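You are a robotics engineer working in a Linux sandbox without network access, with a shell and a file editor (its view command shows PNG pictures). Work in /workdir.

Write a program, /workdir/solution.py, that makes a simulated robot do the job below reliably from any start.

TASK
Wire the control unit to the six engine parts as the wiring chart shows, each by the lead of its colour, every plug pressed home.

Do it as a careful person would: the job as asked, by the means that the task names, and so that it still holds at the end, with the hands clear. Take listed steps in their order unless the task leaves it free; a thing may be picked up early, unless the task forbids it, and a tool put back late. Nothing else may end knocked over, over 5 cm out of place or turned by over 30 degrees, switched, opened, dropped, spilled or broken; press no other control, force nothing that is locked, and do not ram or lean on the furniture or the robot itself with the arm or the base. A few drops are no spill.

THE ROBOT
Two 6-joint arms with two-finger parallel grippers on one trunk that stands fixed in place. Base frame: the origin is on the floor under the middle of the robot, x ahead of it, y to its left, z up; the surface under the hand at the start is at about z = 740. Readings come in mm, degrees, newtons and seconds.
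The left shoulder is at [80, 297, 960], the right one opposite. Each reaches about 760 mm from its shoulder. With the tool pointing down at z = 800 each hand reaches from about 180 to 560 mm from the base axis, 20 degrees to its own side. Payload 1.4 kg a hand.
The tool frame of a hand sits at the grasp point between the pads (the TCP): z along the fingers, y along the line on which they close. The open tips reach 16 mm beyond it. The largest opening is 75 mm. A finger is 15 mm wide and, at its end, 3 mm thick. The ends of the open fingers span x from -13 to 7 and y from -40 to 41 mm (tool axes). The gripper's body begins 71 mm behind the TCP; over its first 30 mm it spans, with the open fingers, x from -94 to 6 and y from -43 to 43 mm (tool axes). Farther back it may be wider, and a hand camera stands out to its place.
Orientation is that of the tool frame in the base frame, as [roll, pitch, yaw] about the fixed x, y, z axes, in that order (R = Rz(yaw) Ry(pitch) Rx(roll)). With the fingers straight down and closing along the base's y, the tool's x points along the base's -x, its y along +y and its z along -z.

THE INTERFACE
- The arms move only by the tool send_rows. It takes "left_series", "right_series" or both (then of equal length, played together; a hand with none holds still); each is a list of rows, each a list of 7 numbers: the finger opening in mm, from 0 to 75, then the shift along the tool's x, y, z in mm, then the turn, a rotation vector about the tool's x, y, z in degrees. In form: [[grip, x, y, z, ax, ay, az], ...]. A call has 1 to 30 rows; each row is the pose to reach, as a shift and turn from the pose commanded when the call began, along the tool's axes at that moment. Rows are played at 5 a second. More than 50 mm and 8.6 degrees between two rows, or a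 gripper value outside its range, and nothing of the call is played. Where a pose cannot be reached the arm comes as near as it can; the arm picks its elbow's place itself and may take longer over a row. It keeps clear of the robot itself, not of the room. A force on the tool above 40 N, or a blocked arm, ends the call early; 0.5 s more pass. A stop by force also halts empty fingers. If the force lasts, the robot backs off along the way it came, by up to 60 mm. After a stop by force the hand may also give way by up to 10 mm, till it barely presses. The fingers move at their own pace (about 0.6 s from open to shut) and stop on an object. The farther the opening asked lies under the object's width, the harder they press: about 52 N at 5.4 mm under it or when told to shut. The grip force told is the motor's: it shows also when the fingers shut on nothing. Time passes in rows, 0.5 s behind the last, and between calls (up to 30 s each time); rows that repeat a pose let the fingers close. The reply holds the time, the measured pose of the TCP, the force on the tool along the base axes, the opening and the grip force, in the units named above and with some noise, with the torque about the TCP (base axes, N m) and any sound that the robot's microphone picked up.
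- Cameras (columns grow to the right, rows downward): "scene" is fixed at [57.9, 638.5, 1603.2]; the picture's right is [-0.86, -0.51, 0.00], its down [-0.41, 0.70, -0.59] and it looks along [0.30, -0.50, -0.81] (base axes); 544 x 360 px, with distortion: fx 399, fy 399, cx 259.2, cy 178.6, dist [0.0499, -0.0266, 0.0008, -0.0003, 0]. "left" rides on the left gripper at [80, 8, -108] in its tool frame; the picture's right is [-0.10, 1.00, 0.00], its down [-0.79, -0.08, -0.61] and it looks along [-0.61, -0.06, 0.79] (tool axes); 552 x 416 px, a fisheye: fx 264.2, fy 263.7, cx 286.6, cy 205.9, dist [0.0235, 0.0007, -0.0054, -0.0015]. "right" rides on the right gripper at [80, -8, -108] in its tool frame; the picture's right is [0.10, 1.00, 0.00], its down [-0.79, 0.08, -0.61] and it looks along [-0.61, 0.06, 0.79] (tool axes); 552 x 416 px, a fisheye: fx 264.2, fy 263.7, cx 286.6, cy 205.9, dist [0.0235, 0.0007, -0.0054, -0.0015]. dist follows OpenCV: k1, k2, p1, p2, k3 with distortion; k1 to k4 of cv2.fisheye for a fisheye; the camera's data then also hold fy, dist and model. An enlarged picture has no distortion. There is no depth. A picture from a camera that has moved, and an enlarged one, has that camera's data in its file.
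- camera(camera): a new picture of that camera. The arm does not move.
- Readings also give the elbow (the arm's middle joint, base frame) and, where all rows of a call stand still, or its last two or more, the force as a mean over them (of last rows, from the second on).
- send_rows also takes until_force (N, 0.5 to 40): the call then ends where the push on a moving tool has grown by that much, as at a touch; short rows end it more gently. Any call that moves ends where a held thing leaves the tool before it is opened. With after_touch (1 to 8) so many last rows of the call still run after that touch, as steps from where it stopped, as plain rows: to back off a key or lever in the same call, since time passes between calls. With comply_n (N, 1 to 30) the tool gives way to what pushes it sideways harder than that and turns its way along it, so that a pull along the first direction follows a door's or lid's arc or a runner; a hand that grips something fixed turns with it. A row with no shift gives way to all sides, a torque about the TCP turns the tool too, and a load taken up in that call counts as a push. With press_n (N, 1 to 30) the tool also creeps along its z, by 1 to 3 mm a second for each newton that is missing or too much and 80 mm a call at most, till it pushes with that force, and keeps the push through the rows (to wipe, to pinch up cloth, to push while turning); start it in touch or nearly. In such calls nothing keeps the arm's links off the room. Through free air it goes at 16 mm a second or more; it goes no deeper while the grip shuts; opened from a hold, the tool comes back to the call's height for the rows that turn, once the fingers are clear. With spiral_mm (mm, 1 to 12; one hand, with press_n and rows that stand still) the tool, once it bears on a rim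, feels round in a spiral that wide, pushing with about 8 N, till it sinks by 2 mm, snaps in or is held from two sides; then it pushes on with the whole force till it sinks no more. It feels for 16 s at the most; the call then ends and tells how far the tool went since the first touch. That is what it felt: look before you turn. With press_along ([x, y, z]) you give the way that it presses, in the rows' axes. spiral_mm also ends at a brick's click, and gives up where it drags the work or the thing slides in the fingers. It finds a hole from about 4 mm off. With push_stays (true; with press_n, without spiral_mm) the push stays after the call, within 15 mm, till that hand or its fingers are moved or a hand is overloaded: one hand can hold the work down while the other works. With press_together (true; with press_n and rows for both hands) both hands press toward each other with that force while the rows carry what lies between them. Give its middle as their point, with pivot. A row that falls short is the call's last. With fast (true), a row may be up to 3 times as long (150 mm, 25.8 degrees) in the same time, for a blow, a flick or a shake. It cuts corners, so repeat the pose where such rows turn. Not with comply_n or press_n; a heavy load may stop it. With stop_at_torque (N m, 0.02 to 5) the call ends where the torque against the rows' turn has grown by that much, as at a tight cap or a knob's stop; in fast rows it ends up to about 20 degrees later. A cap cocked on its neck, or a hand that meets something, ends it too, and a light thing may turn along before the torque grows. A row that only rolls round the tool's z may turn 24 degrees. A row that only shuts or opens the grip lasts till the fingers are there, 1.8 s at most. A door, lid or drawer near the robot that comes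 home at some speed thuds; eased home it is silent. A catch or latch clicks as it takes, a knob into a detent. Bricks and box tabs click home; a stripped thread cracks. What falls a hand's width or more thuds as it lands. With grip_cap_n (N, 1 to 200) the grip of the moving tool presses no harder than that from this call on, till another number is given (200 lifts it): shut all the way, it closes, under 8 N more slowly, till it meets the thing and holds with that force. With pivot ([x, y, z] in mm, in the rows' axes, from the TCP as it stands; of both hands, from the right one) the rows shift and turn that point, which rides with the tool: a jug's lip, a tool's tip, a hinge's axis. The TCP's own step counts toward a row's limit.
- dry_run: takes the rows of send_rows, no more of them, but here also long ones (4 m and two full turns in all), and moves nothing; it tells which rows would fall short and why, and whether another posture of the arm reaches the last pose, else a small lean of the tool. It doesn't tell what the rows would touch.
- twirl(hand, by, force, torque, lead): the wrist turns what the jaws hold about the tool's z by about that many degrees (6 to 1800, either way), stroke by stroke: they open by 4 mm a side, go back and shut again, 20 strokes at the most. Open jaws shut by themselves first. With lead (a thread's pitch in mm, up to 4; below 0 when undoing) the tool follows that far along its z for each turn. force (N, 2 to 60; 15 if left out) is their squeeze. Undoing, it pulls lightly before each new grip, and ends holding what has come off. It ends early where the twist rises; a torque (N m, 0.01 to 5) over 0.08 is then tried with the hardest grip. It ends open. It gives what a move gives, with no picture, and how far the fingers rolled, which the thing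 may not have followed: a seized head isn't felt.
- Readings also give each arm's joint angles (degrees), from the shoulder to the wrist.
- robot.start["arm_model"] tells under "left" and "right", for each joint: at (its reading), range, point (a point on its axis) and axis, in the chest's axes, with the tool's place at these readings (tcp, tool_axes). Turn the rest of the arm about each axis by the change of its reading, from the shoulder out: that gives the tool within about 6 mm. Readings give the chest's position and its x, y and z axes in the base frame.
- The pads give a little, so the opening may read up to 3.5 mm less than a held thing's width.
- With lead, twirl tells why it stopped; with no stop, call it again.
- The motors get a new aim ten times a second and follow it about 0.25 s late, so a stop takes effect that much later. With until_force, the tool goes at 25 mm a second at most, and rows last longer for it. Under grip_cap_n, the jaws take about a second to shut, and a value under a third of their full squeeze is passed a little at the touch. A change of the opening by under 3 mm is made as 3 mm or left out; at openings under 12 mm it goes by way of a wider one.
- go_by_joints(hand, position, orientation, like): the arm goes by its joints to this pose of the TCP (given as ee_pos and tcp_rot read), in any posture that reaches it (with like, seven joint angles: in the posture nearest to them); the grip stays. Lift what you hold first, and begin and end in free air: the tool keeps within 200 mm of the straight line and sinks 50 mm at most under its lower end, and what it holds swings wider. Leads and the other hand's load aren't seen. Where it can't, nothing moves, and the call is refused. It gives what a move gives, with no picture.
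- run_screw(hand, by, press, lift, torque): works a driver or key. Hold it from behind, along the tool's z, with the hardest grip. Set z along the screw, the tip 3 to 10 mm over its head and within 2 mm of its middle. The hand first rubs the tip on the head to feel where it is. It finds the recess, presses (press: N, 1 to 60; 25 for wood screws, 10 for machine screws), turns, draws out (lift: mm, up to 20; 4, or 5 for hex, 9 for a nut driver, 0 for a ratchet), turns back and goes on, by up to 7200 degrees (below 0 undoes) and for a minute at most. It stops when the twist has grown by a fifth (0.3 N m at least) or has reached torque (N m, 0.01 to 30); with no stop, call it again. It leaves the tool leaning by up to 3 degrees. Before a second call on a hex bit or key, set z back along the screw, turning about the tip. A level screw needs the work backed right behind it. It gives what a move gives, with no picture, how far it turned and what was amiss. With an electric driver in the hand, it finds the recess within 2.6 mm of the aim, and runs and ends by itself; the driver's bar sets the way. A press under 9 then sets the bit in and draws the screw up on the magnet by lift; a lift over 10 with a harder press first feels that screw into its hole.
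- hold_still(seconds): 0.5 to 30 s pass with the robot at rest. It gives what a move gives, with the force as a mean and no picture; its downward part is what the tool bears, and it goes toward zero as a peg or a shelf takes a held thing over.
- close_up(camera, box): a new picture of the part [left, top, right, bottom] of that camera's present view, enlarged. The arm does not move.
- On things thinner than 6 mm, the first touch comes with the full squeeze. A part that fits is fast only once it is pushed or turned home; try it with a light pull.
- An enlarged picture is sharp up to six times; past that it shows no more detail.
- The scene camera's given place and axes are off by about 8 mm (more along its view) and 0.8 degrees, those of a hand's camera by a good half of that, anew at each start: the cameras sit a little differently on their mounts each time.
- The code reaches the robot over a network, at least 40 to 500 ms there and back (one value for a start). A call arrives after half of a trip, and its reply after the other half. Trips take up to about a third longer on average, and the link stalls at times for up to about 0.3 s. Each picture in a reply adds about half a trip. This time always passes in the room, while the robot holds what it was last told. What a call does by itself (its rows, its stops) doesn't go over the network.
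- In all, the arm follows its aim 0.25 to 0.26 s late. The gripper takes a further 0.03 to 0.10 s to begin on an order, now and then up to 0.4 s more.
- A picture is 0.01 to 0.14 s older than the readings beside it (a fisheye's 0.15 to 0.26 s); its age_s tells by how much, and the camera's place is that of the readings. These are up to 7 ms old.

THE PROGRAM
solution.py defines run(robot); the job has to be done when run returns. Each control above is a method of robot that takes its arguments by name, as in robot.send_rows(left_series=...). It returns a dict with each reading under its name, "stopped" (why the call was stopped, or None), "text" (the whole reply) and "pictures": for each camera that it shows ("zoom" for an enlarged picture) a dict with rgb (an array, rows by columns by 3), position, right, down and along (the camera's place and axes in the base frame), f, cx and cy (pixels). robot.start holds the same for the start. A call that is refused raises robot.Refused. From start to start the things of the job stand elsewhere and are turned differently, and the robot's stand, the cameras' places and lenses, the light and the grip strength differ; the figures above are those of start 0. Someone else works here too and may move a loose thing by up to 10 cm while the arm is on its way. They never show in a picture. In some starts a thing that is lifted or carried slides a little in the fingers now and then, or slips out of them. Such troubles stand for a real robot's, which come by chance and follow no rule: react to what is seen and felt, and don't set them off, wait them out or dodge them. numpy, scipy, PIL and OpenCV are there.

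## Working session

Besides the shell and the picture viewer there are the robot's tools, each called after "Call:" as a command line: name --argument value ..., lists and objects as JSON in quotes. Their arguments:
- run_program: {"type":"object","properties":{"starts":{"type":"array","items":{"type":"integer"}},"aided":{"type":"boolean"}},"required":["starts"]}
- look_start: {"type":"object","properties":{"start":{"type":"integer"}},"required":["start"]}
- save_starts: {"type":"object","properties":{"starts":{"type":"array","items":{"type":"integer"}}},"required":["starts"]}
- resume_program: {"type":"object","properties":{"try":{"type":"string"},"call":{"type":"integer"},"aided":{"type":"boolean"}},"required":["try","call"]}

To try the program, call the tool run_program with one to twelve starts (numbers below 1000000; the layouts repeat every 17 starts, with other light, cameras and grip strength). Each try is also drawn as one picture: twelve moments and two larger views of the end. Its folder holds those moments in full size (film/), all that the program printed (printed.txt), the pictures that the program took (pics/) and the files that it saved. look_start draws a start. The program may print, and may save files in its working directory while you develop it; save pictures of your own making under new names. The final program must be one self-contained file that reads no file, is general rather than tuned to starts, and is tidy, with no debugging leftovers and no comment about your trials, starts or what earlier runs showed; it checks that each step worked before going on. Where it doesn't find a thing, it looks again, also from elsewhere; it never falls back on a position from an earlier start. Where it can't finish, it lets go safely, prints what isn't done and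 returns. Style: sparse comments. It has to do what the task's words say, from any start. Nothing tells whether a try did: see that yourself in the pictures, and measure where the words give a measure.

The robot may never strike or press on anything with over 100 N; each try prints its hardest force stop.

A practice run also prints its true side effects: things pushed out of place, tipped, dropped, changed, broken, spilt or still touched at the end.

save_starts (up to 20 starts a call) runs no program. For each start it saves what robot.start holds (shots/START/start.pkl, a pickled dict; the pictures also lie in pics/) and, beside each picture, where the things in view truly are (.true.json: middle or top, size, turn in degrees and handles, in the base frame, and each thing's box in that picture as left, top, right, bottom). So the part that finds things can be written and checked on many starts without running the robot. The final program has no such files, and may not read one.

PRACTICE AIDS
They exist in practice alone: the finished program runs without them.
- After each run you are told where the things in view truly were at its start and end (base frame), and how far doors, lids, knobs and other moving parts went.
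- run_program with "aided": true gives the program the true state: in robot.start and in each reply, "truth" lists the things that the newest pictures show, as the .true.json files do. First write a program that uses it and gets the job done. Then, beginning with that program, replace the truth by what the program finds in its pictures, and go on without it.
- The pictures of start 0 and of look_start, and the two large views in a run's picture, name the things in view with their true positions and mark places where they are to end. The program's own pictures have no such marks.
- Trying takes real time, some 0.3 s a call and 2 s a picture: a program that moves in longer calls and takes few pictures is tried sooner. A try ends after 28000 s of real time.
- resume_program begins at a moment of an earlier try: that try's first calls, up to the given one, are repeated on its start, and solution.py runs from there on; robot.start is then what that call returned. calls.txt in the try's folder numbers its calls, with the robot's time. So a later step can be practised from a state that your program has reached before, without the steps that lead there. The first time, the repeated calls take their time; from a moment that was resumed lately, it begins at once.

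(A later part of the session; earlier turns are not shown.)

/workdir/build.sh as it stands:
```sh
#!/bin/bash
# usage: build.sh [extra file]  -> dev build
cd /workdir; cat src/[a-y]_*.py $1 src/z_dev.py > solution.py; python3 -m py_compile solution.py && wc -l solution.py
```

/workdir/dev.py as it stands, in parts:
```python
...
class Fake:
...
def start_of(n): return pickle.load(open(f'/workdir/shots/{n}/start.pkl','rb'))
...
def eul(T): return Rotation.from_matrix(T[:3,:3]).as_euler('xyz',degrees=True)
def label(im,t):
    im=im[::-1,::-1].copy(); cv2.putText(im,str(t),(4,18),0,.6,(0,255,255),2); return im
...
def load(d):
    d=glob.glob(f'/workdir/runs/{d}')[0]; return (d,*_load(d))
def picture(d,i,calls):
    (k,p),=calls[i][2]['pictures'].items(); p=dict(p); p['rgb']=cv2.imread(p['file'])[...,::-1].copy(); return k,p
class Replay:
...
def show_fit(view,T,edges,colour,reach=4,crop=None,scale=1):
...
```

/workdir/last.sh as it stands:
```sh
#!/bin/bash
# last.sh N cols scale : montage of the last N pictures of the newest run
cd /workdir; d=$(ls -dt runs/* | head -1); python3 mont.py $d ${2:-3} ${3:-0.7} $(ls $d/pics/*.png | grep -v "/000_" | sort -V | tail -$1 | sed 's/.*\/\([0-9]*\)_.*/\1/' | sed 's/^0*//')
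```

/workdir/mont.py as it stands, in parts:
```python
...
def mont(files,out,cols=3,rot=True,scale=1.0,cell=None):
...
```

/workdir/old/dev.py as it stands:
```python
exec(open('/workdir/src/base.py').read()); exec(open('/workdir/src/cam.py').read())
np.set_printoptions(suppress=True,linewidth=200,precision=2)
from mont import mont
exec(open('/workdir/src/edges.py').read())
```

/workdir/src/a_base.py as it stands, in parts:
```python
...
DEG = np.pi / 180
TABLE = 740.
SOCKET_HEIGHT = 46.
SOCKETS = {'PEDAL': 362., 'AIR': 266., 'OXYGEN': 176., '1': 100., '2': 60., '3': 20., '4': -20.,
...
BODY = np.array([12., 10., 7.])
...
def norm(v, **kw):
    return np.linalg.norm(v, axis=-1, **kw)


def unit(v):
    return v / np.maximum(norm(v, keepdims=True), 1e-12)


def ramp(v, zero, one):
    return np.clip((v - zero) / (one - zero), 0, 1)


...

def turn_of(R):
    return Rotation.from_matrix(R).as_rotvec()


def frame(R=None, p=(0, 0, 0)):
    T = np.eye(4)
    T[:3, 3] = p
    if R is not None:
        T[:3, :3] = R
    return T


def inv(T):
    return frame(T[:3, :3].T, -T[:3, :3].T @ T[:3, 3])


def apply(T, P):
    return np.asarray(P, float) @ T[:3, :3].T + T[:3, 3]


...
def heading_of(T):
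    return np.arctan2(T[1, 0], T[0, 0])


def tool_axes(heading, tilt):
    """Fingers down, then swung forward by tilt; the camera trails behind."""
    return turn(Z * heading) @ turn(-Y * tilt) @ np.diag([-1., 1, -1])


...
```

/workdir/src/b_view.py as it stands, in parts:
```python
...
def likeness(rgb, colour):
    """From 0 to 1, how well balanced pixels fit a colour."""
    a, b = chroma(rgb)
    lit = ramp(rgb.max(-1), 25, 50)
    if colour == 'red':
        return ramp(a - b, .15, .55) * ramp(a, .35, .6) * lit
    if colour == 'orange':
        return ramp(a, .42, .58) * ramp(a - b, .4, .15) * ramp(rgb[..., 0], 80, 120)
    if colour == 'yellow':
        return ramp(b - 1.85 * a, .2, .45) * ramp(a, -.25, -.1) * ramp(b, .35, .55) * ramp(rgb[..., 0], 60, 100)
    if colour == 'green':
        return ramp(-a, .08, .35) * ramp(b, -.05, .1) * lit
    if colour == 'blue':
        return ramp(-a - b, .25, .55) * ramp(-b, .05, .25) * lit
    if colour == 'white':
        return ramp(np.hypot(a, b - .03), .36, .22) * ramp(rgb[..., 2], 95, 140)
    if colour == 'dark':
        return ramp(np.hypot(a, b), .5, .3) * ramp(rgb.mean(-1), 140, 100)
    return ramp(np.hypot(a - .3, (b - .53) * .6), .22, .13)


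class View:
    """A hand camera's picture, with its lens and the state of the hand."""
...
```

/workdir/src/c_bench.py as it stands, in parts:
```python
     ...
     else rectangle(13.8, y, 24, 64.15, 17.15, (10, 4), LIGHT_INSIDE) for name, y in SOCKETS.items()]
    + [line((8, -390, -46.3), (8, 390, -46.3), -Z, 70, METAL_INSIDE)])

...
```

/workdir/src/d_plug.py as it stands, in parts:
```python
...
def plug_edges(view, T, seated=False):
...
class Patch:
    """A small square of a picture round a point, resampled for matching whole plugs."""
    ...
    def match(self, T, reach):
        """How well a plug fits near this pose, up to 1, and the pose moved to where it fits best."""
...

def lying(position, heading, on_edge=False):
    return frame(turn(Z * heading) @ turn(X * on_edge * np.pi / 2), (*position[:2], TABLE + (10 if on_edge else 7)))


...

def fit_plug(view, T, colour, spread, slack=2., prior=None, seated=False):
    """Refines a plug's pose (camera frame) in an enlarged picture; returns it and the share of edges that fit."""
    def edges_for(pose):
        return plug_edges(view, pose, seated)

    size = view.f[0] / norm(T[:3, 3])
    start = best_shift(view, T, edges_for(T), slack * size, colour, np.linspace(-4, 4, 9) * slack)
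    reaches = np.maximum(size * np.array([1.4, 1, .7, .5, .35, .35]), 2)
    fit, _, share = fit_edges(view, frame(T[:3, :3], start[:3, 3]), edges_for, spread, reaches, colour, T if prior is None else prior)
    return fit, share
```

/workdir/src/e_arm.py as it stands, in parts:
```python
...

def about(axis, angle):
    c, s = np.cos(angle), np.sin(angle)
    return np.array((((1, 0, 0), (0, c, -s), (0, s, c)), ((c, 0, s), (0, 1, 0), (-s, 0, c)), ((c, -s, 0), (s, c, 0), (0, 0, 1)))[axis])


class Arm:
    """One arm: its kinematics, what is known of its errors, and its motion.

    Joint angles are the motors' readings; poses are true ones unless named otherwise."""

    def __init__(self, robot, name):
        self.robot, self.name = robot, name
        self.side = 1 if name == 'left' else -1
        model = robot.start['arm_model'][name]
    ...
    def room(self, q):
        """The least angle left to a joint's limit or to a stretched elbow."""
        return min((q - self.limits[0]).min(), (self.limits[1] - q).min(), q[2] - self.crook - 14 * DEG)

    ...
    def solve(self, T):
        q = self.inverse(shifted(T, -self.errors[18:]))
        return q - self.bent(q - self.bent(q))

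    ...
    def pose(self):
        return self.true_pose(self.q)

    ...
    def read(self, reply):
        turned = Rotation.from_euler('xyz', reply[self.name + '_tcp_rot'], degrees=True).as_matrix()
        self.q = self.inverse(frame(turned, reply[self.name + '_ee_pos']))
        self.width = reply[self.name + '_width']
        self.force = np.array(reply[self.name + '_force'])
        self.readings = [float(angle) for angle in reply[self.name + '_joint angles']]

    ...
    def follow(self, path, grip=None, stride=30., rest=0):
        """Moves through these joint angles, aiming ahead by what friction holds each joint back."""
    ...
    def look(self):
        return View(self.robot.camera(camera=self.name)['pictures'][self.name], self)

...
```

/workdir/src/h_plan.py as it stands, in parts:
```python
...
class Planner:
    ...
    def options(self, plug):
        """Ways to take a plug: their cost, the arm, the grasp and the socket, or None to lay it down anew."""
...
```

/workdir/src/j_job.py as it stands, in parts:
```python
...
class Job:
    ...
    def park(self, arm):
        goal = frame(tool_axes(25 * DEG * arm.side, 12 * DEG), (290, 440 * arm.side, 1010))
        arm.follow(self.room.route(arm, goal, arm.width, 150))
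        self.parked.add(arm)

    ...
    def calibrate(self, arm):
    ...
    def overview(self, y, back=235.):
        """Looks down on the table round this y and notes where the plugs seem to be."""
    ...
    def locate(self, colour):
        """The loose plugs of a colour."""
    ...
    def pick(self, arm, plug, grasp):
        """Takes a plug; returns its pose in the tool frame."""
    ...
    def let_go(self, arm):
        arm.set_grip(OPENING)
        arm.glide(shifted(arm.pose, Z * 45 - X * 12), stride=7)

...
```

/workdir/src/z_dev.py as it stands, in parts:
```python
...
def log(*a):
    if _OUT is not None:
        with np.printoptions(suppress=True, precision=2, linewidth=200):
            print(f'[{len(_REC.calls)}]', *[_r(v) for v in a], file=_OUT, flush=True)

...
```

```bash
cd /workdir; ls -lt --time-style=full-iso runs | head -5; for r in runs/017*; do echo $r; grep ' T ' $r/out.txt; done
```

```text
total 92
drwxr-xr-x 4 agent agent 4096 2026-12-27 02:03:09.573819405 +0000 017_start2
drwxr-xr-x 4 agent agent 4096 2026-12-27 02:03:06.825819529 +0000 017_start0
drwxr-xr-x 4 agent agent 4096 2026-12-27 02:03:01.205819781 +0000 017_start1
drwxr-xr-x 4 agent agent 4096 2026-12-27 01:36:05.841892325 +0000 016_start0
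runs/017_start0
[9] T 440 30 3 0 [ 1.97 -3.37  1.16] [ 0.59 -0.    0.33] [ 0.23 -1.01  0.05] [ 0.19 -0.03 -0.17] [ 0.07 -0.54  0.26]
[15] T 440 30 3 2 [-2.91  3.31 -2.76] [ 0.82 -0.81 -0.43] [-1.53  0.06 -0.16] [ 0.82 -0.46 -0.22] [-0.5   0.13  0.13]
[21] T 440 30 6 1 [-1.17 -2.28 -1.51] [ 1.85 -0.72  0.66] [ 1.09 -1.93  0.19] [-1.05  0.55 -0.98] [ 0.34 -1.06  1.11]
[27] T 440 180 3 0 [ 3.87 -3.27  3.54] [-2.48  0.1  -0.62] [ 2.65 -0.03  0.05] [-0.57 -0.83  0.46] [ 0.11 -0.14  0.69]
[33] T 440 180 3 2 [ 3.62 -3.28  1.81] [ 0.46 -0.02 -0.  ] [0.71 0.06 0.63] [-0.62  0.14 -0.28] [-0.74 -0.46  0.55]
[39] T 440 180 6 1 [-0.17 -1.48 -0.5 ] [ 3.45 -2.01  1.86] [-0.89  0.47  0.67] [ 0.87 -0.84 -0.48] [-0.05  0.64  0.17]
[45] T 440 300 3 0 [-3.65  0.4  -2.75] [0.09 0.16 0.12] [-0.15  0.05 -0.73] [0.72 0.15 0.73] [-1.39  0.4  -0.8 ]
[51] T 440 300 3 2 [-2.57  0.   -3.92] [ 1.68 -0.03  1.13] [ 0.44 -0.55  0.19] [ 0.31 -0.05  0.27] [-0.21  0.4  -1.08]
[57] T 440 300 6 1 [-1.53  0.13 -2.6 ] [-0.57  0.29 -0.29] [ 1.08 -0.02  0.63] [-0.95 -0.02 -0.46] [ 0.54 -0.46  0.65]
[63] T 440 450 3 0 [-2.84 -3.22 -3.34] [ 0.5  -0.4  -0.88] [0.76 0.62 1.04] [-0.77  0.33 -0.26] [ 1.6  -0.75  0.44]
[69] T 440 450 3 2 [-2.65 -0.62 -2.01] [-0.72  0.7   0.27] [-0.27 -0.37 -0.69] [1.19 0.44 0.35] [-0.83 -0.35 -1.27]
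[75] T 440 450 6 1 [-4.21 -2.51 -4.02] [2.22 1.9  0.68] [-0.23  0.43  0.75] [-0.07  0.15  0.13] [-0.39  0.15 -0.73]
[81] T 530 30 3 0 [-0.82 -5.43 -0.34] [ 1.37  1.72 -0.61] [-0.39 -0.92  0.32] [0.03 0.54 0.79] [0.34 0.23 0.42]
[87] T 530 30 3 2 [-2.47 -5.91  2.46] [ 1.81 -0.95  0.74] [ 1.12 -0.58  0.08] [ 0.22  0.7  -1.43] [ 0.07 -0.94  0.9 ]
[93] T 530 30 6 1 [-1.56 -0.46  7.61] [0.69 1.03 1.7 ] [-0.01 -1.09 -0.08] [0.52 0.37 0.79] [-1.08 -0.24  0.04]
[99] T 530 180 3 0 [-1.44 -4.   -2.55] [-1.01  0.86  0.36] [ 1.   -0.03 -0.24] [ 0.62 -0.74  0.92] [-1.39 -0.34 -0.22]
[105] T 530 180 3 2 [-1.34 -0.89  6.75] [-0.39  0.11  0.56] [ 1.01 -0.18  0.66] [-0.38 -0.79 -0.26] [-0.08 -0.09 -0.73]
[111] T 530 180 6 1 [-1.74 -0.46 -4.28] [ 3.31 -0.9   1.53] [ 0.61 -0.09  0.9 ] [-0.61 -0.88 -1.92] [0.12 0.6  0.7 ]
[117] T 530 300 3 0 [-2.42  2.96 -4.21] [-0.07 -0.23  0.76] [ 0.74 -0.23  0.57] [-0.26  0.1  -0.95] [0.37 0.06 1.27]
[123] T 530 300 3 2 [-1.39  1.99 -5.13] [-1.12  0.78  1.16] [ 0.28 -1.2  -0.73] [ 0.5  -0.18  0.33] [-1.29  0.18 -0.11]
[129] T 530 300 6 1 [-2.51  2.49 -4.76] [-1.25  0.59  0.72] [ 1.67 -0.1   0.9 ] [-1.14  1.32 -1.49] [ 0.99 -0.61  0.4 ]
[135] T 530 450 3 0 [-1.37 -0.6   6.58] [ 0.38  0.5  -0.23] [ 0.3  -0.08  0.39] [-0.5   0.04  0.26] [-0.08  1.15  0.98]
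[141] T 530 450 3 2 [-2.2   2.38 -4.34] [ 1.25 -0.47  0.62] [-0.13  0.25  0.96] [-0.13 -0.53 -0.28] [-0.12  0.28  0.35]
[147] T 530 450 6 1 [-2.57  1.91 -4.9 ] [-0.01 -0.13  0.97] [-0.61 -0.31 -0.29] [-0.19  0.9   0.05] [ 0.31 -0.19 -0.02]
runs/017_start1
[9] T 440 30 3 0 [ 1.1   1.31 -3.79] [-0.25 -1.12  0.21] [0.09 0.16 0.05] [ 0.25 -0.76  0.21] [-0.27 -0.07  0.15]
[15] T 440 30 3 2 [-0.72 -0.08 -2.64] [-0.18  0.38  0.66] [-0.94 -0.33 -0.5 ] [0.01 1.14 0.17] [ 0.2  -0.76  0.58]
[21] T 440 30 6 1 [-2.46 -0.01  5.25] [-0.06 -0.52 -1.15] [2.27 0.05 0.65] [ 0.43 -0.46  0.24] [ 0.61 -0.76 -0.43]
[27] T 440 180 3 0 [ 2.55 -0.3   1.41] [ 0.19 -0.62 -0.44] [1.24 1.15 1.38] [ 0.79 -0.15 -1.33] [-0.81 -0.65  0.41]
[33] T 440 180 3 2 [-2.84  1.64 -3.72] [ 0.9  -1.07 -1.07] [-0.75  0.6   0.99] [-0.19 -0.01  0.35] [ 0.2  -0.12  0.78]
[39] T 440 180 6 1 [-1.47  2.03 -2.38] [-0.02 -0.28 -0.2 ] [-0.96 -0.49  1.35] [ 0.08  0.58 -1.28] [ 0.17 -0.82  0.44]
[45] T 440 300 3 0 [-4.4  -0.92 -5.47] [ 0.74 -0.26  0.56] [-0.49  0.52  0.92] [ 0.27 -0.07 -0.11] [-0.34  0.77  1.22]
[51] T 440 300 3 2 [-1.08  2.79 -1.69] [-0.63 -2.32  0.32] [-0.67 -0.26 -0.03] [-0.11  0.84 -0.36] [ 0.18 -0.5   0.76]
[57] T 440 300 6 1 [-1.5   2.03 -2.63] [ 0.25 -1.39  0.47] [-1.29  0.47 -0.26] [-0.02 -0.01  0.1 ] [-0.64  1.33  0.74]
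[63] T 440 450 3 0 [-1.22 -1.53 -2.03] [-0.28  0.79 -0.54] [ 1.86 -0.38 -0.23] [-1.16 -0.27 -0.02] [-0.88  0.63 -0.09]
[69] T 440 450 3 2 [3.93 2.09 2.68] [-0.33  0.81 -1.42] [0.82 0.73 0.68] [ 0.57 -0.84 -0.33] [-0.04  0.46 -0.4 ]
[75] T 440 450 6 1 [1.77 2.31 2.05] [-0.19 -0.46  0.22] [-0.44 -0.24  0.36] [-0.48  0.87 -0.47] [-0.2  -0.12  0.26]
[81] T 530 30 3 0 [ 1.41 -2.72  3.11] [-0.5   0.56  0.96] [1.32 1.01 1.77] [ 0.42 -0.4  -0.27] [-0.36 -0.92  0.87]
[87] T 530 30 3 2 [-0.2   1.84 -4.66] [-0.13  0.26 -0.36] [ 0.11 -1.79  0.55] [ 0.12  0.28 -0.46] [ 0.05 -0.34 -0.13]
[93] T 530 30 6 1 [0.68 0.92 8.93] [-3.19 -0.05 -0.32] [ 0.55 -1.41  1.74] [0.97 0.36 0.72] [-0.44 -0.04 -1.33]
[99] T 530 180 3 0 [-2.63 -2.7  -3.95] [ 1.41 -0.44  0.  ] [-0.98  2.17  0.57] [1.34 0.56 1.09] [-0.36 -0.04  0.45]
[105] T 530 180 3 2 [ 0.2  -1.59 -3.09] [-0.48  1.88 -0.47] [ 0.45 -0.41 -0.06] [1.27 0.57 1.29] [-1.13  0.08  0.75]
[111] T 530 180 6 1 [-0.73  0.66 -6.13] [-1.97 -0.17 -0.52] [ 0.85 -1.06  0.56] [ 0.04 -0.17 -0.86] [0.06 0.62 0.17]
[117] T 530 300 3 0 [-3.22  4.93 -5.35] [ 0.35 -2.55  0.8 ] [-0.34  0.25  0.84] [ 1.06  0.67 -0.52] [ 0.36 -0.86 -0.78]
[123] T 530 300 3 2 [-2.03 -0.38 -6.39] [0.25 0.02 0.68] [-0.54  0.02 -0.38] [0.58 0.84 0.37] [-0.61  0.11  0.82]
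[129] T 530 300 6 1 [-1.21 -0.62 -5.23] [-0.03 -1.72  1.55] [ 0.06  0.28 -0.42] [0.68 0.31 0.93] [ 0.39 -0.23  0.17]
[135] T 530 450 3 0 [-0.23  0.93 -4.83] [-0.29 -2.23 -1.42] [1.05 0.3  0.77] [-0.15 -0.89  0.25] [-0.45 -0.08 -0.72]
[141] T 530 450 3 2 [-3.13 -2.54 -8.45] [2.78 2.22 2.52] [ 0.46 -1.06  0.29] [ 0.97 -0.54  0.74] [ 0.06  0.46 -1.02]
[147] T 530 450 6 1 [-2.18 -1.32 -4.18] [0.28 1.12 0.28] [ 0.57  1.83 -1.51] [-0.31 -1.34 -0.42] [ 0.61 -0.03  0.89]
runs/017_start2
[9] T 440 30 3 0 [-1.32  2.55 -3.91] [ 0.62  0.42 -0.36] [ 0.47 -0.7  -0.03] [-0.07 -0.12 -0.15] [-0.49 -0.43  0.28]
[15] T 440 30 3 2 [-0.41 -1.06  0.41] [ 1.    0.01 -0.77] [ 0.75 -0.11 -0.14] [-0.88 -0.04  1.34] [-0.11 -0.94 -0.24]
[21] T 440 30 6 1 [ 1.98 -2.27  0.13] [ 1.   -0.4   1.17] [-0.06 -0.72 -0.48] [ 0.7  -0.04  0.58] [-0.92 -0.04 -0.46]
[27] T 440 180 3 0 [ 0.77 -2.27 -0.12] [-0.39  0.39  0.82] [ 0.35 -0.22 -0.45] [-0.38  0.66 -0.57] [ 0.6  -0.24  1.34]
[33] T 440 180 3 2 [-0.91 -1.12 -0.27] [ 3.41 -0.95  1.69] [-0.63  0.13 -0.1 ] [-0.97 -0.38  0.17] [ 1.21 -0.49  0.18]
[39] T 440 180 6 1 [ 2.35 -1.25  1.91] [-0.11  0.12  0.38] [-0.06 -0.29 -0.68] [ 0.2  -0.61 -0.21] [-0.32 -0.31  0.42]
[45] T 440 300 3 0 [-3.51 -0.27 -4.65] [0.34 0.49 0.89] [ 0.99 -0.53 -1.06] [-0.83  0.17  0.83] [-0.15 -0.07 -0.84]
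[51] T 440 300 3 2 [-3.54 -0.4  -1.88] [ 0.6   0.16 -0.5 ] [ 0.36  0.33 -0.16] [-0.46 -0.85  0.03] [ 0.32 -0.1  -0.05]
[57] T 440 300 6 1 [-3.78 -0.55 -2.56] [ 0.66 -0.09 -0.09] [-0.58 -0.21 -1.02] [ 0.58 -0.2   0.14] [-1.23  0.54 -0.79]
[63] T 440 450 3 0 [-1.07 -0.38 -2.44] [0.17 0.64 0.55] [-0.18 -0.43 -0.  ] [ 1.08 -0.51  0.55] [-0.04  0.09 -0.3 ]
[69] T 440 450 3 2 [-1.6  -1.99 -2.83] [ 0.04  0.93 -0.16] [-0.11 -0.44 -1.1 ] [-0.15  0.27 -0.34] [0.73 0.38 0.38]
[75] T 440 450 6 1 [-3.38 -2.35 -2.57] [-0.84  0.36  0.69] [ 0.1  -0.01 -0.27] [-0.33  0.8   0.4 ] [ 0.24  0.01 -0.17]
[81] T 530 30 3 0 [-0.39  0.46 10.14] [-1.86  0.08  0.26] [ 1.35 -0.56 -0.16] [-0.22  0.21  0.73] [ 0.98 -0.1  -0.75]
[87] T 530 30 3 2 [ 1.31 -3.62  1.34] [-0.1   0.45 -0.01] [0.91 0.01 0.1 ] [-0.17 -0.62 -0.42] [-0.25 -0.44  0.91]
[93] T 530 30 6 1 [-0.32 -0.64  9.17] [0.41 0.06 0.87] [ 0.02 -0.87  0.19] [ 0.14  0.4  -0.13] [-0.15  0.29 -0.2 ]
[99] T 530 180 3 0 [-0.77 -1.76  0.03] [1.24 1.11 0.71] [-0.06 -0.97 -0.05] [ 0.45 -1.08 -0.09] [-0.35 -0.08 -0.65]
[105] T 530 180 3 2 [-1.23 -2.83 -4.59] [ 0.02  2.13 -0.09] [ 0.34 -1.16  1.02] [ 0.23  0.23 -0.81] [0.45 0.43 0.21]
[111] T 530 180 6 1 [-1.69 -1.76 -4.41] [ 0.15  0.11 -0.63] [-0.11  0.41  1.9 ] [ 0.28 -0.09 -0.75] [-0.31  0.8   0.1 ]
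[117] T 530 300 3 0 [-2.72  3.72 -7.17] [ 1.27 -1.17  1.06] [-1.03 -0.07 -0.08] [ 0.08 -0.74 -0.64] [ 0.49  1.21 -0.32]
[123] T 530 300 3 2 [ 0.06  1.49 -5.43] [ 0.01  0.48 -0.34] [-1.08 -0.01 -0.4 ] [ 1.46 -0.18  1.32] [-1.35  0.08 -0.4 ]
[129] T 530 300 6 1 [-2.47  1.01 -5.67] [0.49 0.5  0.18] [-0.8   0.01  0.02] [ 0.63 -0.46  0.76] [-0.17  0.2  -0.19]
[135] T 530 450 3 0 [2.62 3.08 2.06] [ 1.21 -0.49  0.29] [-0.38  0.13 -0.26] [ 0.42 -0.15 -0.91] [-0.36  0.06  0.73]
[141] T 530 450 3 2 [-0.95 -1.45 -4.44] [-0.71  0.29 -0.26] [-0.8  -0.28 -0.72] [-9.46 -0.96 -0.59] [-12.68  -1.12  -0.55]
[147] T 530 450 6 1 [2.33 2.15 0.78] [-0.18  0.37  0.32] [ 0.02 -0.21 -0.46] [-7.15 -0.69 -0.76] [-10.2   -0.96  -0.64]
```

```bash
cd /workdir; sed -i 's/^SOCKET_HEIGHT = 46\./SOCKET_HEIGHT = 47./' src/a_base.py; sed -i 's/line((8, -390, -46.3), (8, 390, -46.3)/line((7, -390, -47), (7, 390, -47)/' src/c_bench.py
cat > exp/e8.py <<'E'
def run(robot):
    job=Job(robot); left,right=job.arms
    for arm in job.arms[::-1]: job.calibrate(arm)
    B=job.room.bench; log('BENCH',B[:3,3])
    job.overview(B[1,3]-170)
    plugs=job.locate('blue')
    opts=[(c,p,a,g) for p in plugs for c,a,g,n in job.planner.options(p) if a is right and not g.reverse]
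    c,plug,arm,g=min(opts,key=lambda o:o[0]+o[1].place[0]/100)
    log(plug.place,g.name)
    left.follow([left.solve(frame(tool_axes(-95*DEG,55*DEG),(330,400,930)))])
    held=job.pick(arm,plug,g)
    h=heading_of(plug.pose); p=plug.place
    def shot(t):
        log(t,arm.pose[:3,3],arm.force); left.look()
    for z,tilt in((100,31),(180,31),(260,45),(340,60),(420,70)):
        T=frame(tool_axes(h if z<200 else h/2,tilt*DEG),(p[0],p[1]-z/5,TABLE+z)); log('room',arm.room(arm.solve(T))/DEG)
        arm.follow([arm.solve(T)],stride=15,rest=3); shot(z)
    for z,tilt,x,y in((420,70,-130,-80),(340,60,-130,-60),(260,45,-120,-40),(180,31,-110,-20),(100,31,-100,-20),(30,31,-90,-20),(8,31,-90,-20)):
        T=frame(tool_axes(0,tilt*DEG),(B[0,3]+x,B[1,3]+y,TABLE+z)); log('room',arm.room(arm.solve(T))/DEG)
        arm.follow([arm.solve(T)],stride=15,rest=3); shot(z)
    job.let_go(arm); shot('free')
    job.park(right); job.active=left; job.overview(B[1,3]-40)
E
./build.sh exp/e8.py
```

```text
1372 solution.py
```

Call:
run_program --starts '[0,1]'

```text
start 0: the program ran to its end; ended at 70 s after 33 calls; force stops 0; side effects: none; picture: runs/018_start0/film.png
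truly, at the start (base frame, mm): blue lead middle [372.0, -159.0, 743.0]; blue plug middle [356.0, -31.0, 747.0], turned -3.0 degrees; blue plug middle [402.0, -33.0, 747.0], turned -3.0 degrees; red lead middle [444.0, 46.0, 743.0]; red plug middle [372.0, 155.0, 747.0], turned 23.0 degrees; red plug middle [414.0, 173.0, 747.0], turned 23.0 degrees; yellow lead middle [289.0, -153.0, 743.0]; yellow plug middle [265.0, -25.0, 747.0], turned 0.0 degrees; yellow plug middle [311.0, -25.0, 747.0], turned 0.0 degrees; green lead middle [248.0, 459.0, 743.0]; green plug middle [246.0, 329.0, 747.0], turned -171.0 degrees; green plug middle [291.0, 336.0, 747.0], turned -171.0 degrees; orange lead middle [279.0, 235.0, 743.0]; orange plug middle [258.0, 128.0, 747.0], turned 170.0 degrees; orange plug middle [304.0, 120.0, 747.0], turned 170.0 degrees; white lead middle [377.0, 429.0, 743.0]
truly, at the end (base frame, mm): blue lead middle [372.0, -159.0, 743.0]; blue plug middle [356.0, -31.0, 747.0], turned -3.0 degrees; blue plug middle [402.0, -33.0, 747.0], turned -3.0 degrees; red lead middle [444.0, 46.0, 743.0]; red plug middle [372.0, 155.0, 747.0], turned 23.0 degrees; red plug middle [414.0, 173.0, 747.0], turned 23.0 degrees; yellow lead middle [289.0, -153.0, 743.0]; yellow plug middle [265.0, -25.0, 747.0], turned 0.0 degrees; yellow plug middle [311.0, -25.0, 747.0], turned 0.0 degrees; green lead middle [248.0, 459.0, 743.0]; green plug middle [246.0, 329.0, 747.0], turned -171.0 degrees; green plug middle [291.0, 336.0, 747.0], turned -171.0 degrees; orange lead middle [279.0, 235.0, 743.0]; orange plug middle [258.0, 128.0, 747.0], turned 170.0 degrees; orange plug middle [304.0, 120.0, 747.0], turned 170.0 degrees; white lead middle [377.0, 429.0,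 743.0]
(frame(tool_axes(-95*DEG,55*DEG),(330,400,930)))])
    ~~~~~~~~~~~^^^^^^^^^^^^^^^^^^^^^^^^^^^^^^^^^^^^^^^^^^^^^^^^^^^^^^^^^^^^^^
  File "solution.py", line 732, in follow
    reply = self.play(aims, grip)
  File "solution.py", line 703, in play
    raise Trouble(f'the {self.name} arm stopped short: {reply["stopped"] or "out of reach"}')
<run_path>.Trouble: the left arm stopped short: out of reach

start 1: the program ran to its end; ended at 72 s after 34 calls; force stops 0; side effects: none; picture: runs/018_start1/film.png
truly, at the start (base frame, mm): blue lead middle [426.0, -221.0, 743.0]; blue plug middle [454.0, -94.0, 747.0], turned -23.0 degrees; blue plug middle [497.0, -112.0, 747.0], turned -23.0 degrees; red lead middle [497.0, 116.0, 743.0]; red plug middle [442.0, 234.0, 747.0], turned 15.0 degrees; red plug middle [486.0, 246.0, 747.0], turned 15.0 degrees; yellow lead middle [295.0, -236.0, 743.0]; yellow plug middle [320.0, -108.0, 747.0], turned -22.0 degrees; yellow plug middle [363.0, -125.0, 747.0], turned -22.0 degrees; green lead middle [410.0, 472.0, 745.0]; green plug middle [323.0, 376.0, 747.0], turned 147.0 degrees; green plug middle [360.0, 352.0, 748.0], turned 146.0 degrees; orange lead middle [247.0, 114.0, 741.0]; orange plug middle [287.0, -10.0, 747.0], turned -152.0 degrees; orange plug middle [327.0, 11.0, 747.0], turned -152.0 degrees; white lead middle [379.0, 466.0, 744.0]
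truly, at the end (base frame, mm): blue lead middle [426.0, -221.0, 743.0]; blue plug middle [454.0, -94.0, 747.0], turned -23.0 degrees; blue plug middle [497.0, -112.0, 747.0], turned -23.0 degrees; red lead middle [497.0, 116.0, 743.0]; red plug middle [442.0, 234.0, 747.0], turned 15.0 degrees; red plug middle [486.0, 246.0, 747.0], turned 15.0 degrees; yellow lead middle [295.0, -236.0, 743.0]; yellow plug middle [320.0, -108.0, 747.0], turned -22.0 degrees; yellow plug middle [363.0, -125.0, 747.0], turned -22.0 degrees; green lead middle [410.0, 472.0, 745.0]; green plug middle [323.0, 376.0, 747.0], turned 147.0 degrees; green plug middle [360.0, 352.0, 748.0], turned 146.0 degrees; orange lead middle [247.0, 114.0, 741.0]; orange plug middle [287.0, -10.0, 747.0], turned -152.0 degrees; orange plug middle [327.0, 11.0, 747.0], turned -152.0 degrees; white lead middle [379.0, 466.0, 744.0]
(frame(tool_axes(-95*DEG,55*DEG),(330,400,930)))])
    ~~~~~~~~~~~^^^^^^^^^^^^^^^^^^^^^^^^^^^^^^^^^^^^^^^^^^^^^^^^^^^^^^^^^^^^^^
  File "solution.py", line 732, in follow
    reply = self.play(aims, grip)
  File "solution.py", line 703, in play
    raise Trouble(f'the {self.name} arm stopped short: {reply["stopped"] or "out of reach"}')
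<run_path>.Trouble: the left arm stopped short: out of reach
```

```bash
cd /workdir; cat runs/018_start0/out.txt | tail -42; cat mont.py; ls runs/018_start0/pics | tail -32 | tr '\n' ' '
```

```text
[3] sync [ 0.04 -0.13  0.08 -0.14 -0.04 -0.14] 0, 0.0, 1.0]]
[7] sight 0.78 [ 2.25 -3.28 -0.99  0.12  1.97  0.12]
[9] sight 0.76 [1.77 4.55 2.87 0.58 0.72 0.26]
[11] sight 0.83 [-2.63  1.26 -1.13 -0.37  0.82 -0.08]
[13] sight 0.7 [-1.12 -1.03  2.32  0.54  0.66  0.13]
[16] sync [-0.07  0.02 -0.04  0.04 -0.04 -0.06] 0, 0.0, 1.0]]
[17] sight 0.77 [-0.65 -2.41 -5.3   1.64  1.57 -0.77]
[20] sight 0.8 [ 0.54  2.02  0.34 -0.08  0.97 -0.14]
[22] sight 0.8 [-0.71 -0.03 -0.01  0.2   0.89 -0.03]
[24] sight 0.77 [ 0.33 -0.32  0.62 -0.58  0.72 -0.48]
[26] sight 0.74 [-1.55  1.78 -0.19  0.13  0.54  0.2 ]
[26] BENCH [486.36 143.62 787.  ]
[30] blobs blue ((0.97 [352. -28. 747.]) (0.96 [398. -32. 747.]))
[31] inspect blue ((0.73 0.87) (0.8 0.68)) [350.76 -28.26 749.1 ] [ 0.01  0.09 87.19]
[32] inspect blue ((0.74 0.78) (0.75 0.82)) [393.14 -30.29 753.13] [90.12  0.18 86.12]
[32] [352.06 -28.32 747.  ] (31 False 0)
Traceback (most recent call last):
  File "solution.py", line 1367, in run
    _run(_REC)
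    ~~~~^^^^^^
  File "solution.py", line 1296, in run
    left.follow([left.solve(frame(tool_axes(-95*DEG,55*DEG),(330,400,930)))])
    ~~~~~~~~~~~^^^^^^^^^^^^^^^^^^^^^^^^^^^^^^^^^^^^^^^^^^^^^^^^^^^^^^^^^^^^^^
  File "solution.py", line 732, in follow
    reply = self.play(aims, grip)
  File "solution.py", line 703, in play
    raise Trouble(f'the {self.name} arm stopped short: {reply["stopped"] or "out of reach"}')
<run_path>.Trouble: the left arm stopped short: out of reach
[33] cpu 12.19
import cv2,numpy as np,sys
def mont(files,out,cols=3,rot=True,scale=1.0,cell=None):
    ims=[]
    for f in files:
        im=cv2.imread(f) if isinstance(f,str) else f
        if rot and not (isinstance(f,str) and 'scene' in f): im=im[::-1,::-1].copy()
        if scale!=1: im=cv2.resize(im,None,fx=scale,fy=scale,interpolation=cv2.INTER_AREA if scale<1 else cv2.INTER_CUBIC)
        if isinstance(f,str): cv2.putText(im,f.split('/')[-1][:-4],(3,14),0,0.5,(0,255,255),1)
        ims.append(im)
    H=max(i.shape[0] for i in ims); W=max(i.shape[1] for i in ims)
    rows=(len(ims)+cols-1)//cols
    o=np.zeros((H*rows,W*cols,3),np.uint8)
    for k,i in enumerate(ims): o[k//cols*H:k//cols*H+i.shape[0],k%cols*W:k%cols*W+i.shape[1]]=i
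    cv2.imwrite(out,o)
if __name__=='__main__':
    import glob
    d=sys.argv[1]; cols=int(sys.argv[2]); sc=float(sys.argv[3])
    fs=[f for n in sys.argv[4:] for f in sorted(glob.glob(f'{d}/pics/{int(n):03d}_*.png'))]
    mont(fs,'v/m.png',cols,scale=sc)
005_right.json 005_right.png 006_zoom.json 006_zoom.png 009_right.json 009_right.png 011_right.json 011_right.png 014_right.json 014_right.png 016_right.json 016_right.png 021_left.json 021_left.png 022_zoom.json 022_zoom.png 025_left.json 025_left.png 028_left.json 028_left.png 031_left.json 031_left.png 033_left.json 033_left.png 036_left.json 036_left.png 038_left.json 038_left.png 039_zoom.json 039_zoom.png 040_zoom.json 040_zoom.png 
```

```bash
cd /workdir; python3 - <<'E'
from dev import *
a=Arm(Fake(start_of(0)),'left'); print(a.limits/DEG, a.upper,a.fore,a.link,a.reach,a.offset,a.base)
for h,t,p in((-80,45,(380,300,950)),(-75,50,(380,260,950)),(-85,40,(380,300,950)),(-70,45,(400,300,950))):
    q=a.solve(frame(tool_axes(h*DEG,t*DEG),p)); print(q/DEG,a.room(q)/DEG)
a=Arm(Fake(start_of(0)),'right')
for z,tilt in((100,31),(180,31),(260,45),(340,60),(420,70)):
  for h in (45,0):
    q=a.solve(frame(tool_axes(h*DEG,tilt*DEG),(352,-28-z/5,740+z))); print(z,h,q/DEG,a.room(q)/DEG)
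E
```

```text
[[-173.  -88.    2.  -88.  -88. -118.]
 [ 148.  118.  175.   88.   88.  118.]] 263.9948105550563 252.2599651153547 73.98963275446442 [ 44.06  -0.   166.29] 19.991248085099645 [ 59.9 299.9 959.7]
[ 15.61  11.95 101.69  71.48  44.73  97.9 ] 16.519996791323404
[ 10.73   5.76 110.79  57.89  49.81  83.37] 30.105181261419077
[ 13.09  13.17  98.62  74.49  39.52 100.51] 13.50687010467385
[ 14.67   9.85 104.19  60.15  44.75  82.49] 27.84503654922327
100 45 [ 40.2   15.83 122.39  10.28  -2.47  -4.12] 52.61111419213493
100 0 [ 45.93  19.43 116.09  21.23  21.72  41.52] 58.91356844299258
180 45 [ 38.06   5.94 114.18  28.45  -3.57  -5.95] 59.551546630598914
180 0 [ 44.05   9.94 108.53  37.58  20.98  39.67] 50.420154536073774
260 45 [ 34.53  -9.66 117.12  27.37  -7.38  -7.44] 57.88118808977375
260 0 [ 46.96  -2.96 109.27  38.76  31.12  37.14] 49.23795510132064
340 45 [ 29.78 -21.65 117.17  24.7  -13.14  -7.75] 57.83063378385363
340 0 [ 50.21 -13.22 108.73  35.91  41.72  30.98] 46.28010406195956
420 45 [ 24.65 -25.85 108.84  27.55 -19.08  -7.23] 60.447501596657986
420 0 [ 51.29 -18.   101.72  35.85  47.16  23.11] 40.8423194468399
```

```bash
cd /workdir; sed -i 's/tool_axes(-95\*DEG,55\*DEG),(330,400,930)/tool_axes(-80*DEG,50*DEG),(380,270,950)/; s/    left.follow(\[left/    job.park(left); left.follow([left/; s/    held=job.pick/    job.parked.add(left); held=job.pick/' exp/e8.py; ./build.sh exp/e8.py
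```

```text
1372 solution.py
```

Call:
run_program --starts '[0]'

```text
start 0: the program ran to its end; ended at 147 s after 72 calls; force stops 0; side effects: none; picture: runs/019_start0/film.png
truly, at the start (base frame, mm): blue lead middle [372.0, -159.0, 743.0]; blue plug middle [356.0, -31.0, 747.0], turned -3.0 degrees; blue plug middle [402.0, -33.0, 747.0], turned -3.0 degrees; red lead middle [444.0, 46.0, 743.0]; red plug middle [372.0, 155.0, 747.0], turned 23.0 degrees; red plug middle [414.0, 173.0, 747.0], turned 23.0 degrees; yellow lead middle [289.0, -153.0, 743.0]; yellow plug middle [265.0, -25.0, 747.0], turned 0.0 degrees; yellow plug middle [311.0, -25.0, 747.0], turned 0.0 degrees; green lead middle [248.0, 459.0, 743.0]; green plug middle [246.0, 329.0, 747.0], turned -171.0 degrees; green plug middle [291.0, 336.0, 747.0], turned -171.0 degrees; orange lead middle [279.0, 235.0, 743.0]; orange plug middle [258.0, 128.0, 747.0], turned 170.0 degrees; orange plug middle [304.0, 120.0, 747.0], turned 170.0 degrees; white lead middle [377.0, 429.0, 743.0]
truly, at the end (base frame, mm): blue lead middle [280.0, 83.0, 748.0]; blue plug middle [410.0, 124.0, 748.0], turned -88.0 degrees; blue plug middle [394.0, -7.0, 747.0], turned -121.0 degrees; red lead middle [444.0, 47.0, 743.0]; red plug middle [371.0, 156.0, 747.0], turned 23.0 degrees; red plug middle [414.0, 174.0, 747.0], turned 25.0 degrees; yellow lead middle [289.0, -153.0, 743.0]; yellow plug middle [265.0, -25.0, 747.0], turned 0.0 degrees; yellow plug middle [311.0, -25.0, 747.0], turned 0.0 degrees; green lead middle [248.0, 459.0, 743.0]; green plug middle [246.0, 329.0, 747.0], turned -171.0 degrees; green plug middle [291.0, 336.0, 747.0], turned -171.0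 degrees; orange lead middle [279.0, 235.0, 743.0]; orange plug middle [258.0, 128.0, 747.0], turned 170.0 degrees; orange plug middle [304.0, 120.0, 747.0], turned 170.0 degrees; white lead middle [377.0, 429.0, 743.0]
```

```bash
cd /workdir; cat runs/019_start0/out.txt | tail -34; ./last.sh 14 4 0.65
```

```text
[31] inspect blue ((0.73 0.89) (0.81 0.69)) [350.77 -28.25 749.25] [ 0.01  0.11 87.27]
[32] inspect blue ((0.72 0.79) (0.72 0.8)) [394.03 -30.38 752.13] [90.08 -0.06 86.16]
[32] [352.17 -28.3  747.  ] (31 False 0)
[36] inspect blue ((0.68 0.85) (0.35 0.25)) [351.52 -24.98 746.61] [ 0.01  0.28 88.18]
[38] inspect blue ((0.63 0.82) (0.31 0.28)) [351.19 -22.59 745.25] [ 0.02 -0.48 87.63]
[39] down [-1.6   1.79  0.47  0.17  0.43 -0.15] [ 1.1 -2.2  5.2]
[40] grip 18.9
[42] held 0.52 0.74 [ 4.63  1.08 -1.84 -0.2  -1.   -0.02]
[42] room 58.82
[43] 100 [351.68 -49.36 839.45] [-0.2 -0.5 -2.5]
[44] room 48.25
[45] 180 [350.84 -65.72 919.35] [ 0.7 -0.1 -2.5]
[46] room 55.86
[47] 260 [351.37 -80.87 999.86] [2.  0.8 0.8]
[48] room 55.9
[49] 340 [ 349.74  -96.68 1079.92] [0.9 1.4 0.9]
[50] room 59.89
[51] 420 [ 350.31 -112.96 1160.09] [ 0.2  0.9 -2.1]
[52] room 27.53
[53] 420 [ 356.12   62.79 1155.69] [-0.6 -2.1 -3.2]
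[54] room 35.0
[55] 340 [ 357.76   83.54 1076.31] [0.5 0.5 0.7]
[56] room 29.93
[57] 260 [ 366.56  103.85 1000.27] [-0.6 -3.9 -2.2]
[58] room 20.37
[59] 180 [376.6  123.42 919.99] [-3.9 -4.9 -1.3]
[60] room 33.26
[61] 100 [387.94 123.02 839.24] [-0.1  0.7  1.4]
[62] room 36.68
[63] 30 [395.93 122.83 771.28] [ 0.8 -0.6  1.3]
[64] room 37.4
[65] 8 [398.83 127.93 758.51] [-1.1 -0.8  4.6]
[68] free [385.27 126.02 799.62] [ 2.1  2.5 -1.3]
[72] cpu 13.01
```

View /workdir/v/m.png

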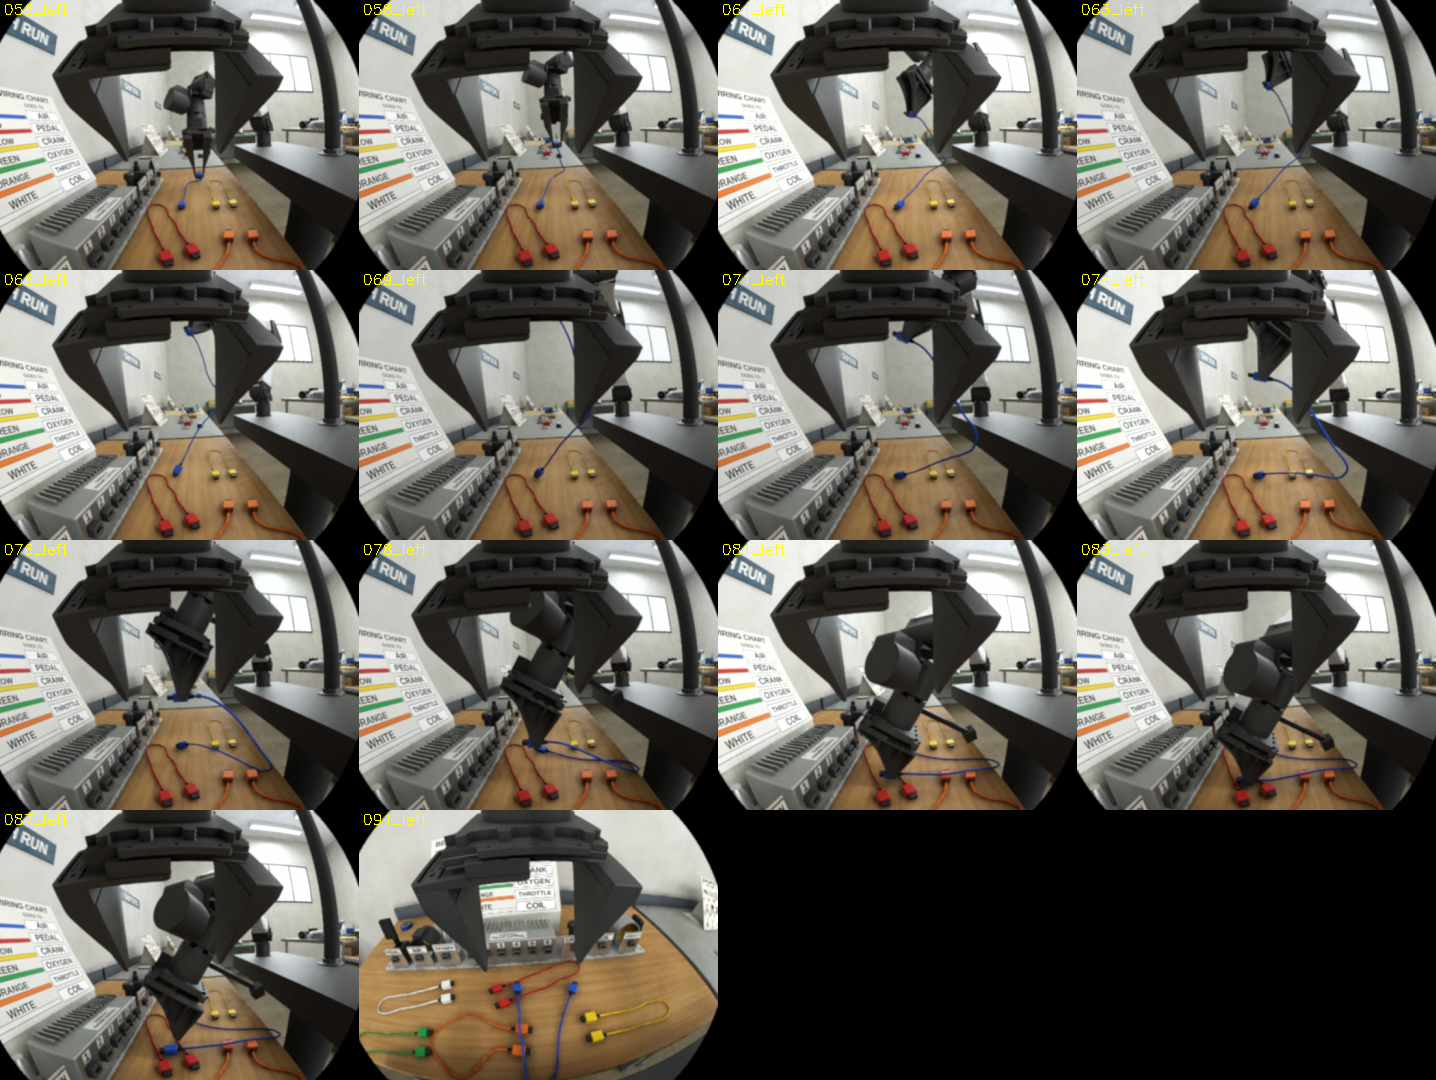

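```bash
cd /workdir; cp -r src old/src016; cat >> dev.py <<'E'

def calibrated(d, n=26):
    """replays the calibration, then yields (call index, view) with calibrated arms"""
    rb=Replay(d); job=Job(rb); g=globals(); keep=g['log']; g['log']=lambda *a:None
    for arm in job.arms[::-1]: job.calibrate(arm)
    g['log']=keep
    def gen(want=None):
        for i,(n,kw,r) in enumerate(rb.calls):
            if n in('camera','close_up'):
                if want is None or i in want: yield i,View(picture(rb.d,i,rb.calls)[1],job.arms[kw['camera']=='right'])
            elif 'left_width' in r:
                for a in job.arms: a.read(r)
    return job,gen
E
cat > t22.py <<'E'
from dev import *
import re
job,gen=calibrated('016*')
items={}
for l in open('runs/016_start0/out.txt'):
    m=re.match(r'\[(\d+)\] inspect (\w+) .*\) \[(.*?)\] \[(.*?)\]',l)
    if m: items[int(m[1])-1]=(m[2],np.array(m[3].split(),float),np.array(m[4].split(),float))
out=[]
for i,v in gen(items):
    cam=v.pose; c,p,e=items[i]
    out.append(dict(i=i,colour=c,point=p,heading=e[2]*DEG,view=v,camera=cam))
pickle.dump(out,open('/tmp/plugs16.pkl','wb'))
print(len(out),sum(norm(o['camera'][:3,3]-o['point'])<250 for o in out))
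o=out[3]; P=Patch(o['view'],apply(inv(o['camera']),o['point']),o['colour']); T=inv(o['camera'])@lying(o['point'],o['heading'])
t=time.time()
for k in range(100): P.match(T,3)
print((time.time()-t)*10,'ms'); t=time.time(); fit_plug(o['view'],T,o['colour'],[6,6,6,.1,.1,.1]); print(time.time()-t)
E
python3 t22.py
```

```text
117 48
3.6620640754699707 ms
0.07932019233703613
```

```bash
cd /workdir; python3 - <<'E'
s=open('src/d_plug.py').read()
a=s.index('def lying('); b=s.index('def fit_plug(')
s=s[:a]+'''def lying(place, heading, pitch=0., roll=0., lift=0.):
    """The pose of a plug that rests on the table, or this much above it."""
    R = about(2, heading) @ about(1, pitch) @ about(0, roll)
    return frame(R, (*place[:2], TABLE + lift + np.abs(R[2]) @ (BODY - 1.5) + 1.5))


def at_height(camera, point, z):
    """Where the line of sight through a point (camera frame) reaches a height."""
    way = camera[:3, :3] @ unit(point)
    return camera[:3, 3] + way * (z - camera[2, 3]) / min(way[2], -.02)


def match_lying(view, point, colour, reach):
    """How well a plug fits near a point, and its pose there."""
    camera = view.pose
    patch = Patch(view, apply(inv(camera), point), colour, 34. + reach)

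    def attempt(point, state, reach):
        T = lying(X, *np.multiply(state, (DEG, DEG, DEG, 1)))
        T[:3, 3] = at_height(camera, point, T[2, 3])
        score, T = patch.match(inv(camera) @ T, reach)
        return score - np.abs(state[1:]) @ (.0012, .0008, .002), T, state

    def best(fits):
        return max(fits, key=lambda fit: fit[0])

    fits = [attempt(apply(inv(camera), point), np.array([heading, 0, 0, 0.]), reach) for heading in range(0, 360, 15)]
    first = best(fits)
    results = []
    for fit in first, best(fit for fit in fits if np.cos((fit[2][0] - first[2][0]) * DEG) < .7):
        for index, changes in ((3, (6, 12, 20)), (2, (-25, 25, -50, 50, -70, 70, 90)), (1, (-12, 12, -25, 25)), (0, (-7, 7)),
                               (2, (-12, 12)), (1, (-7, 7)), (3, (-3, 3)), (0, (-4, 4))):
            states = [fit[2] + change * np.eye(4)[index] for change in changes]
            fit = best([fit] + [attempt(fit[1][:3, 3], state, 3) for state in states if state[3] >= 0])
        results.append(fit)
    score, T, _ = best(results)
    return score, camera @ T


'''+s[b:]
open('src/d_plug.py','w').write(s)
s=open('src/e_arm.py').read()
a=s.index('def about('); b=s.index('class Arm:')
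about=s[a:b]; s=s[:a]+s[b:]
open('src/e_arm.py','w').write(s)
s=open('src/a_base.py').read()
s=s.replace('def turn_of(R):',about+'def turn_of(R):')
open('src/a_base.py','w').write(s)
s=open('src/b_view.py').read()
s=s.replace("return ramp(a, .42, .58) * ramp(a - b, .4, .15) * ramp(rgb[..., 0], 80, 120)","return ramp(a + .1 * ramp(rgb[..., 0], 170, 220), .43, .56) * ramp(a - b, .4, .15) * ramp(rgb[..., 0], 80, 120)")
open('src/b_view.py','w').write(s)
E
cat > t23.py <<'E'
from dev import *
D=pickle.load(open('/tmp/plugs16.pkl','rb'))
close=sys.argv[1]=='c'; lo,hi=int(sys.argv[2]),int(sys.argv[3])
D=[o for o in D if (norm(o['camera'][:3,3]-o['point'])<250)==close][lo:hi]
ims=[]
for o in D:
    v,cam=o['view'],o['camera']
    score,T=match_lying(v,at_height(cam,apply(inv(cam),o['point']),747),o['colour'],10)
    fit,share=fit_plug(v,inv(cam)@T,o['colour'],[5,5,5,.1,.1,.1])
    W=cam@fit
    print(o['i'],o['colour'],'%.2f %.2f'%(score,share),T[2,3].round(1),eul(T),W[:3,3],eul(W))
    im=show_fit(v,fit,plug_edges(v,fit),o['colour'],crop=int(30*v.f[0]/norm(fit[:3,3])))
    ims.append(label(cv2.resize(im,(240,240),interpolation=cv2.INTER_AREA),o['i']))
mont(ims,'v/m.png',6,rot=False)
E
python3 t23.py c 0 48
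```

```text
Traceback (most recent call last):
  File "/workdir/t23.py", line 2, in <module>
    D=pickle.load(open('/tmp/plugs16.pkl','rb'))
TypeError: Replay.__getattr__.<locals>.call() takes 0 positional arguments but 1 was given
```

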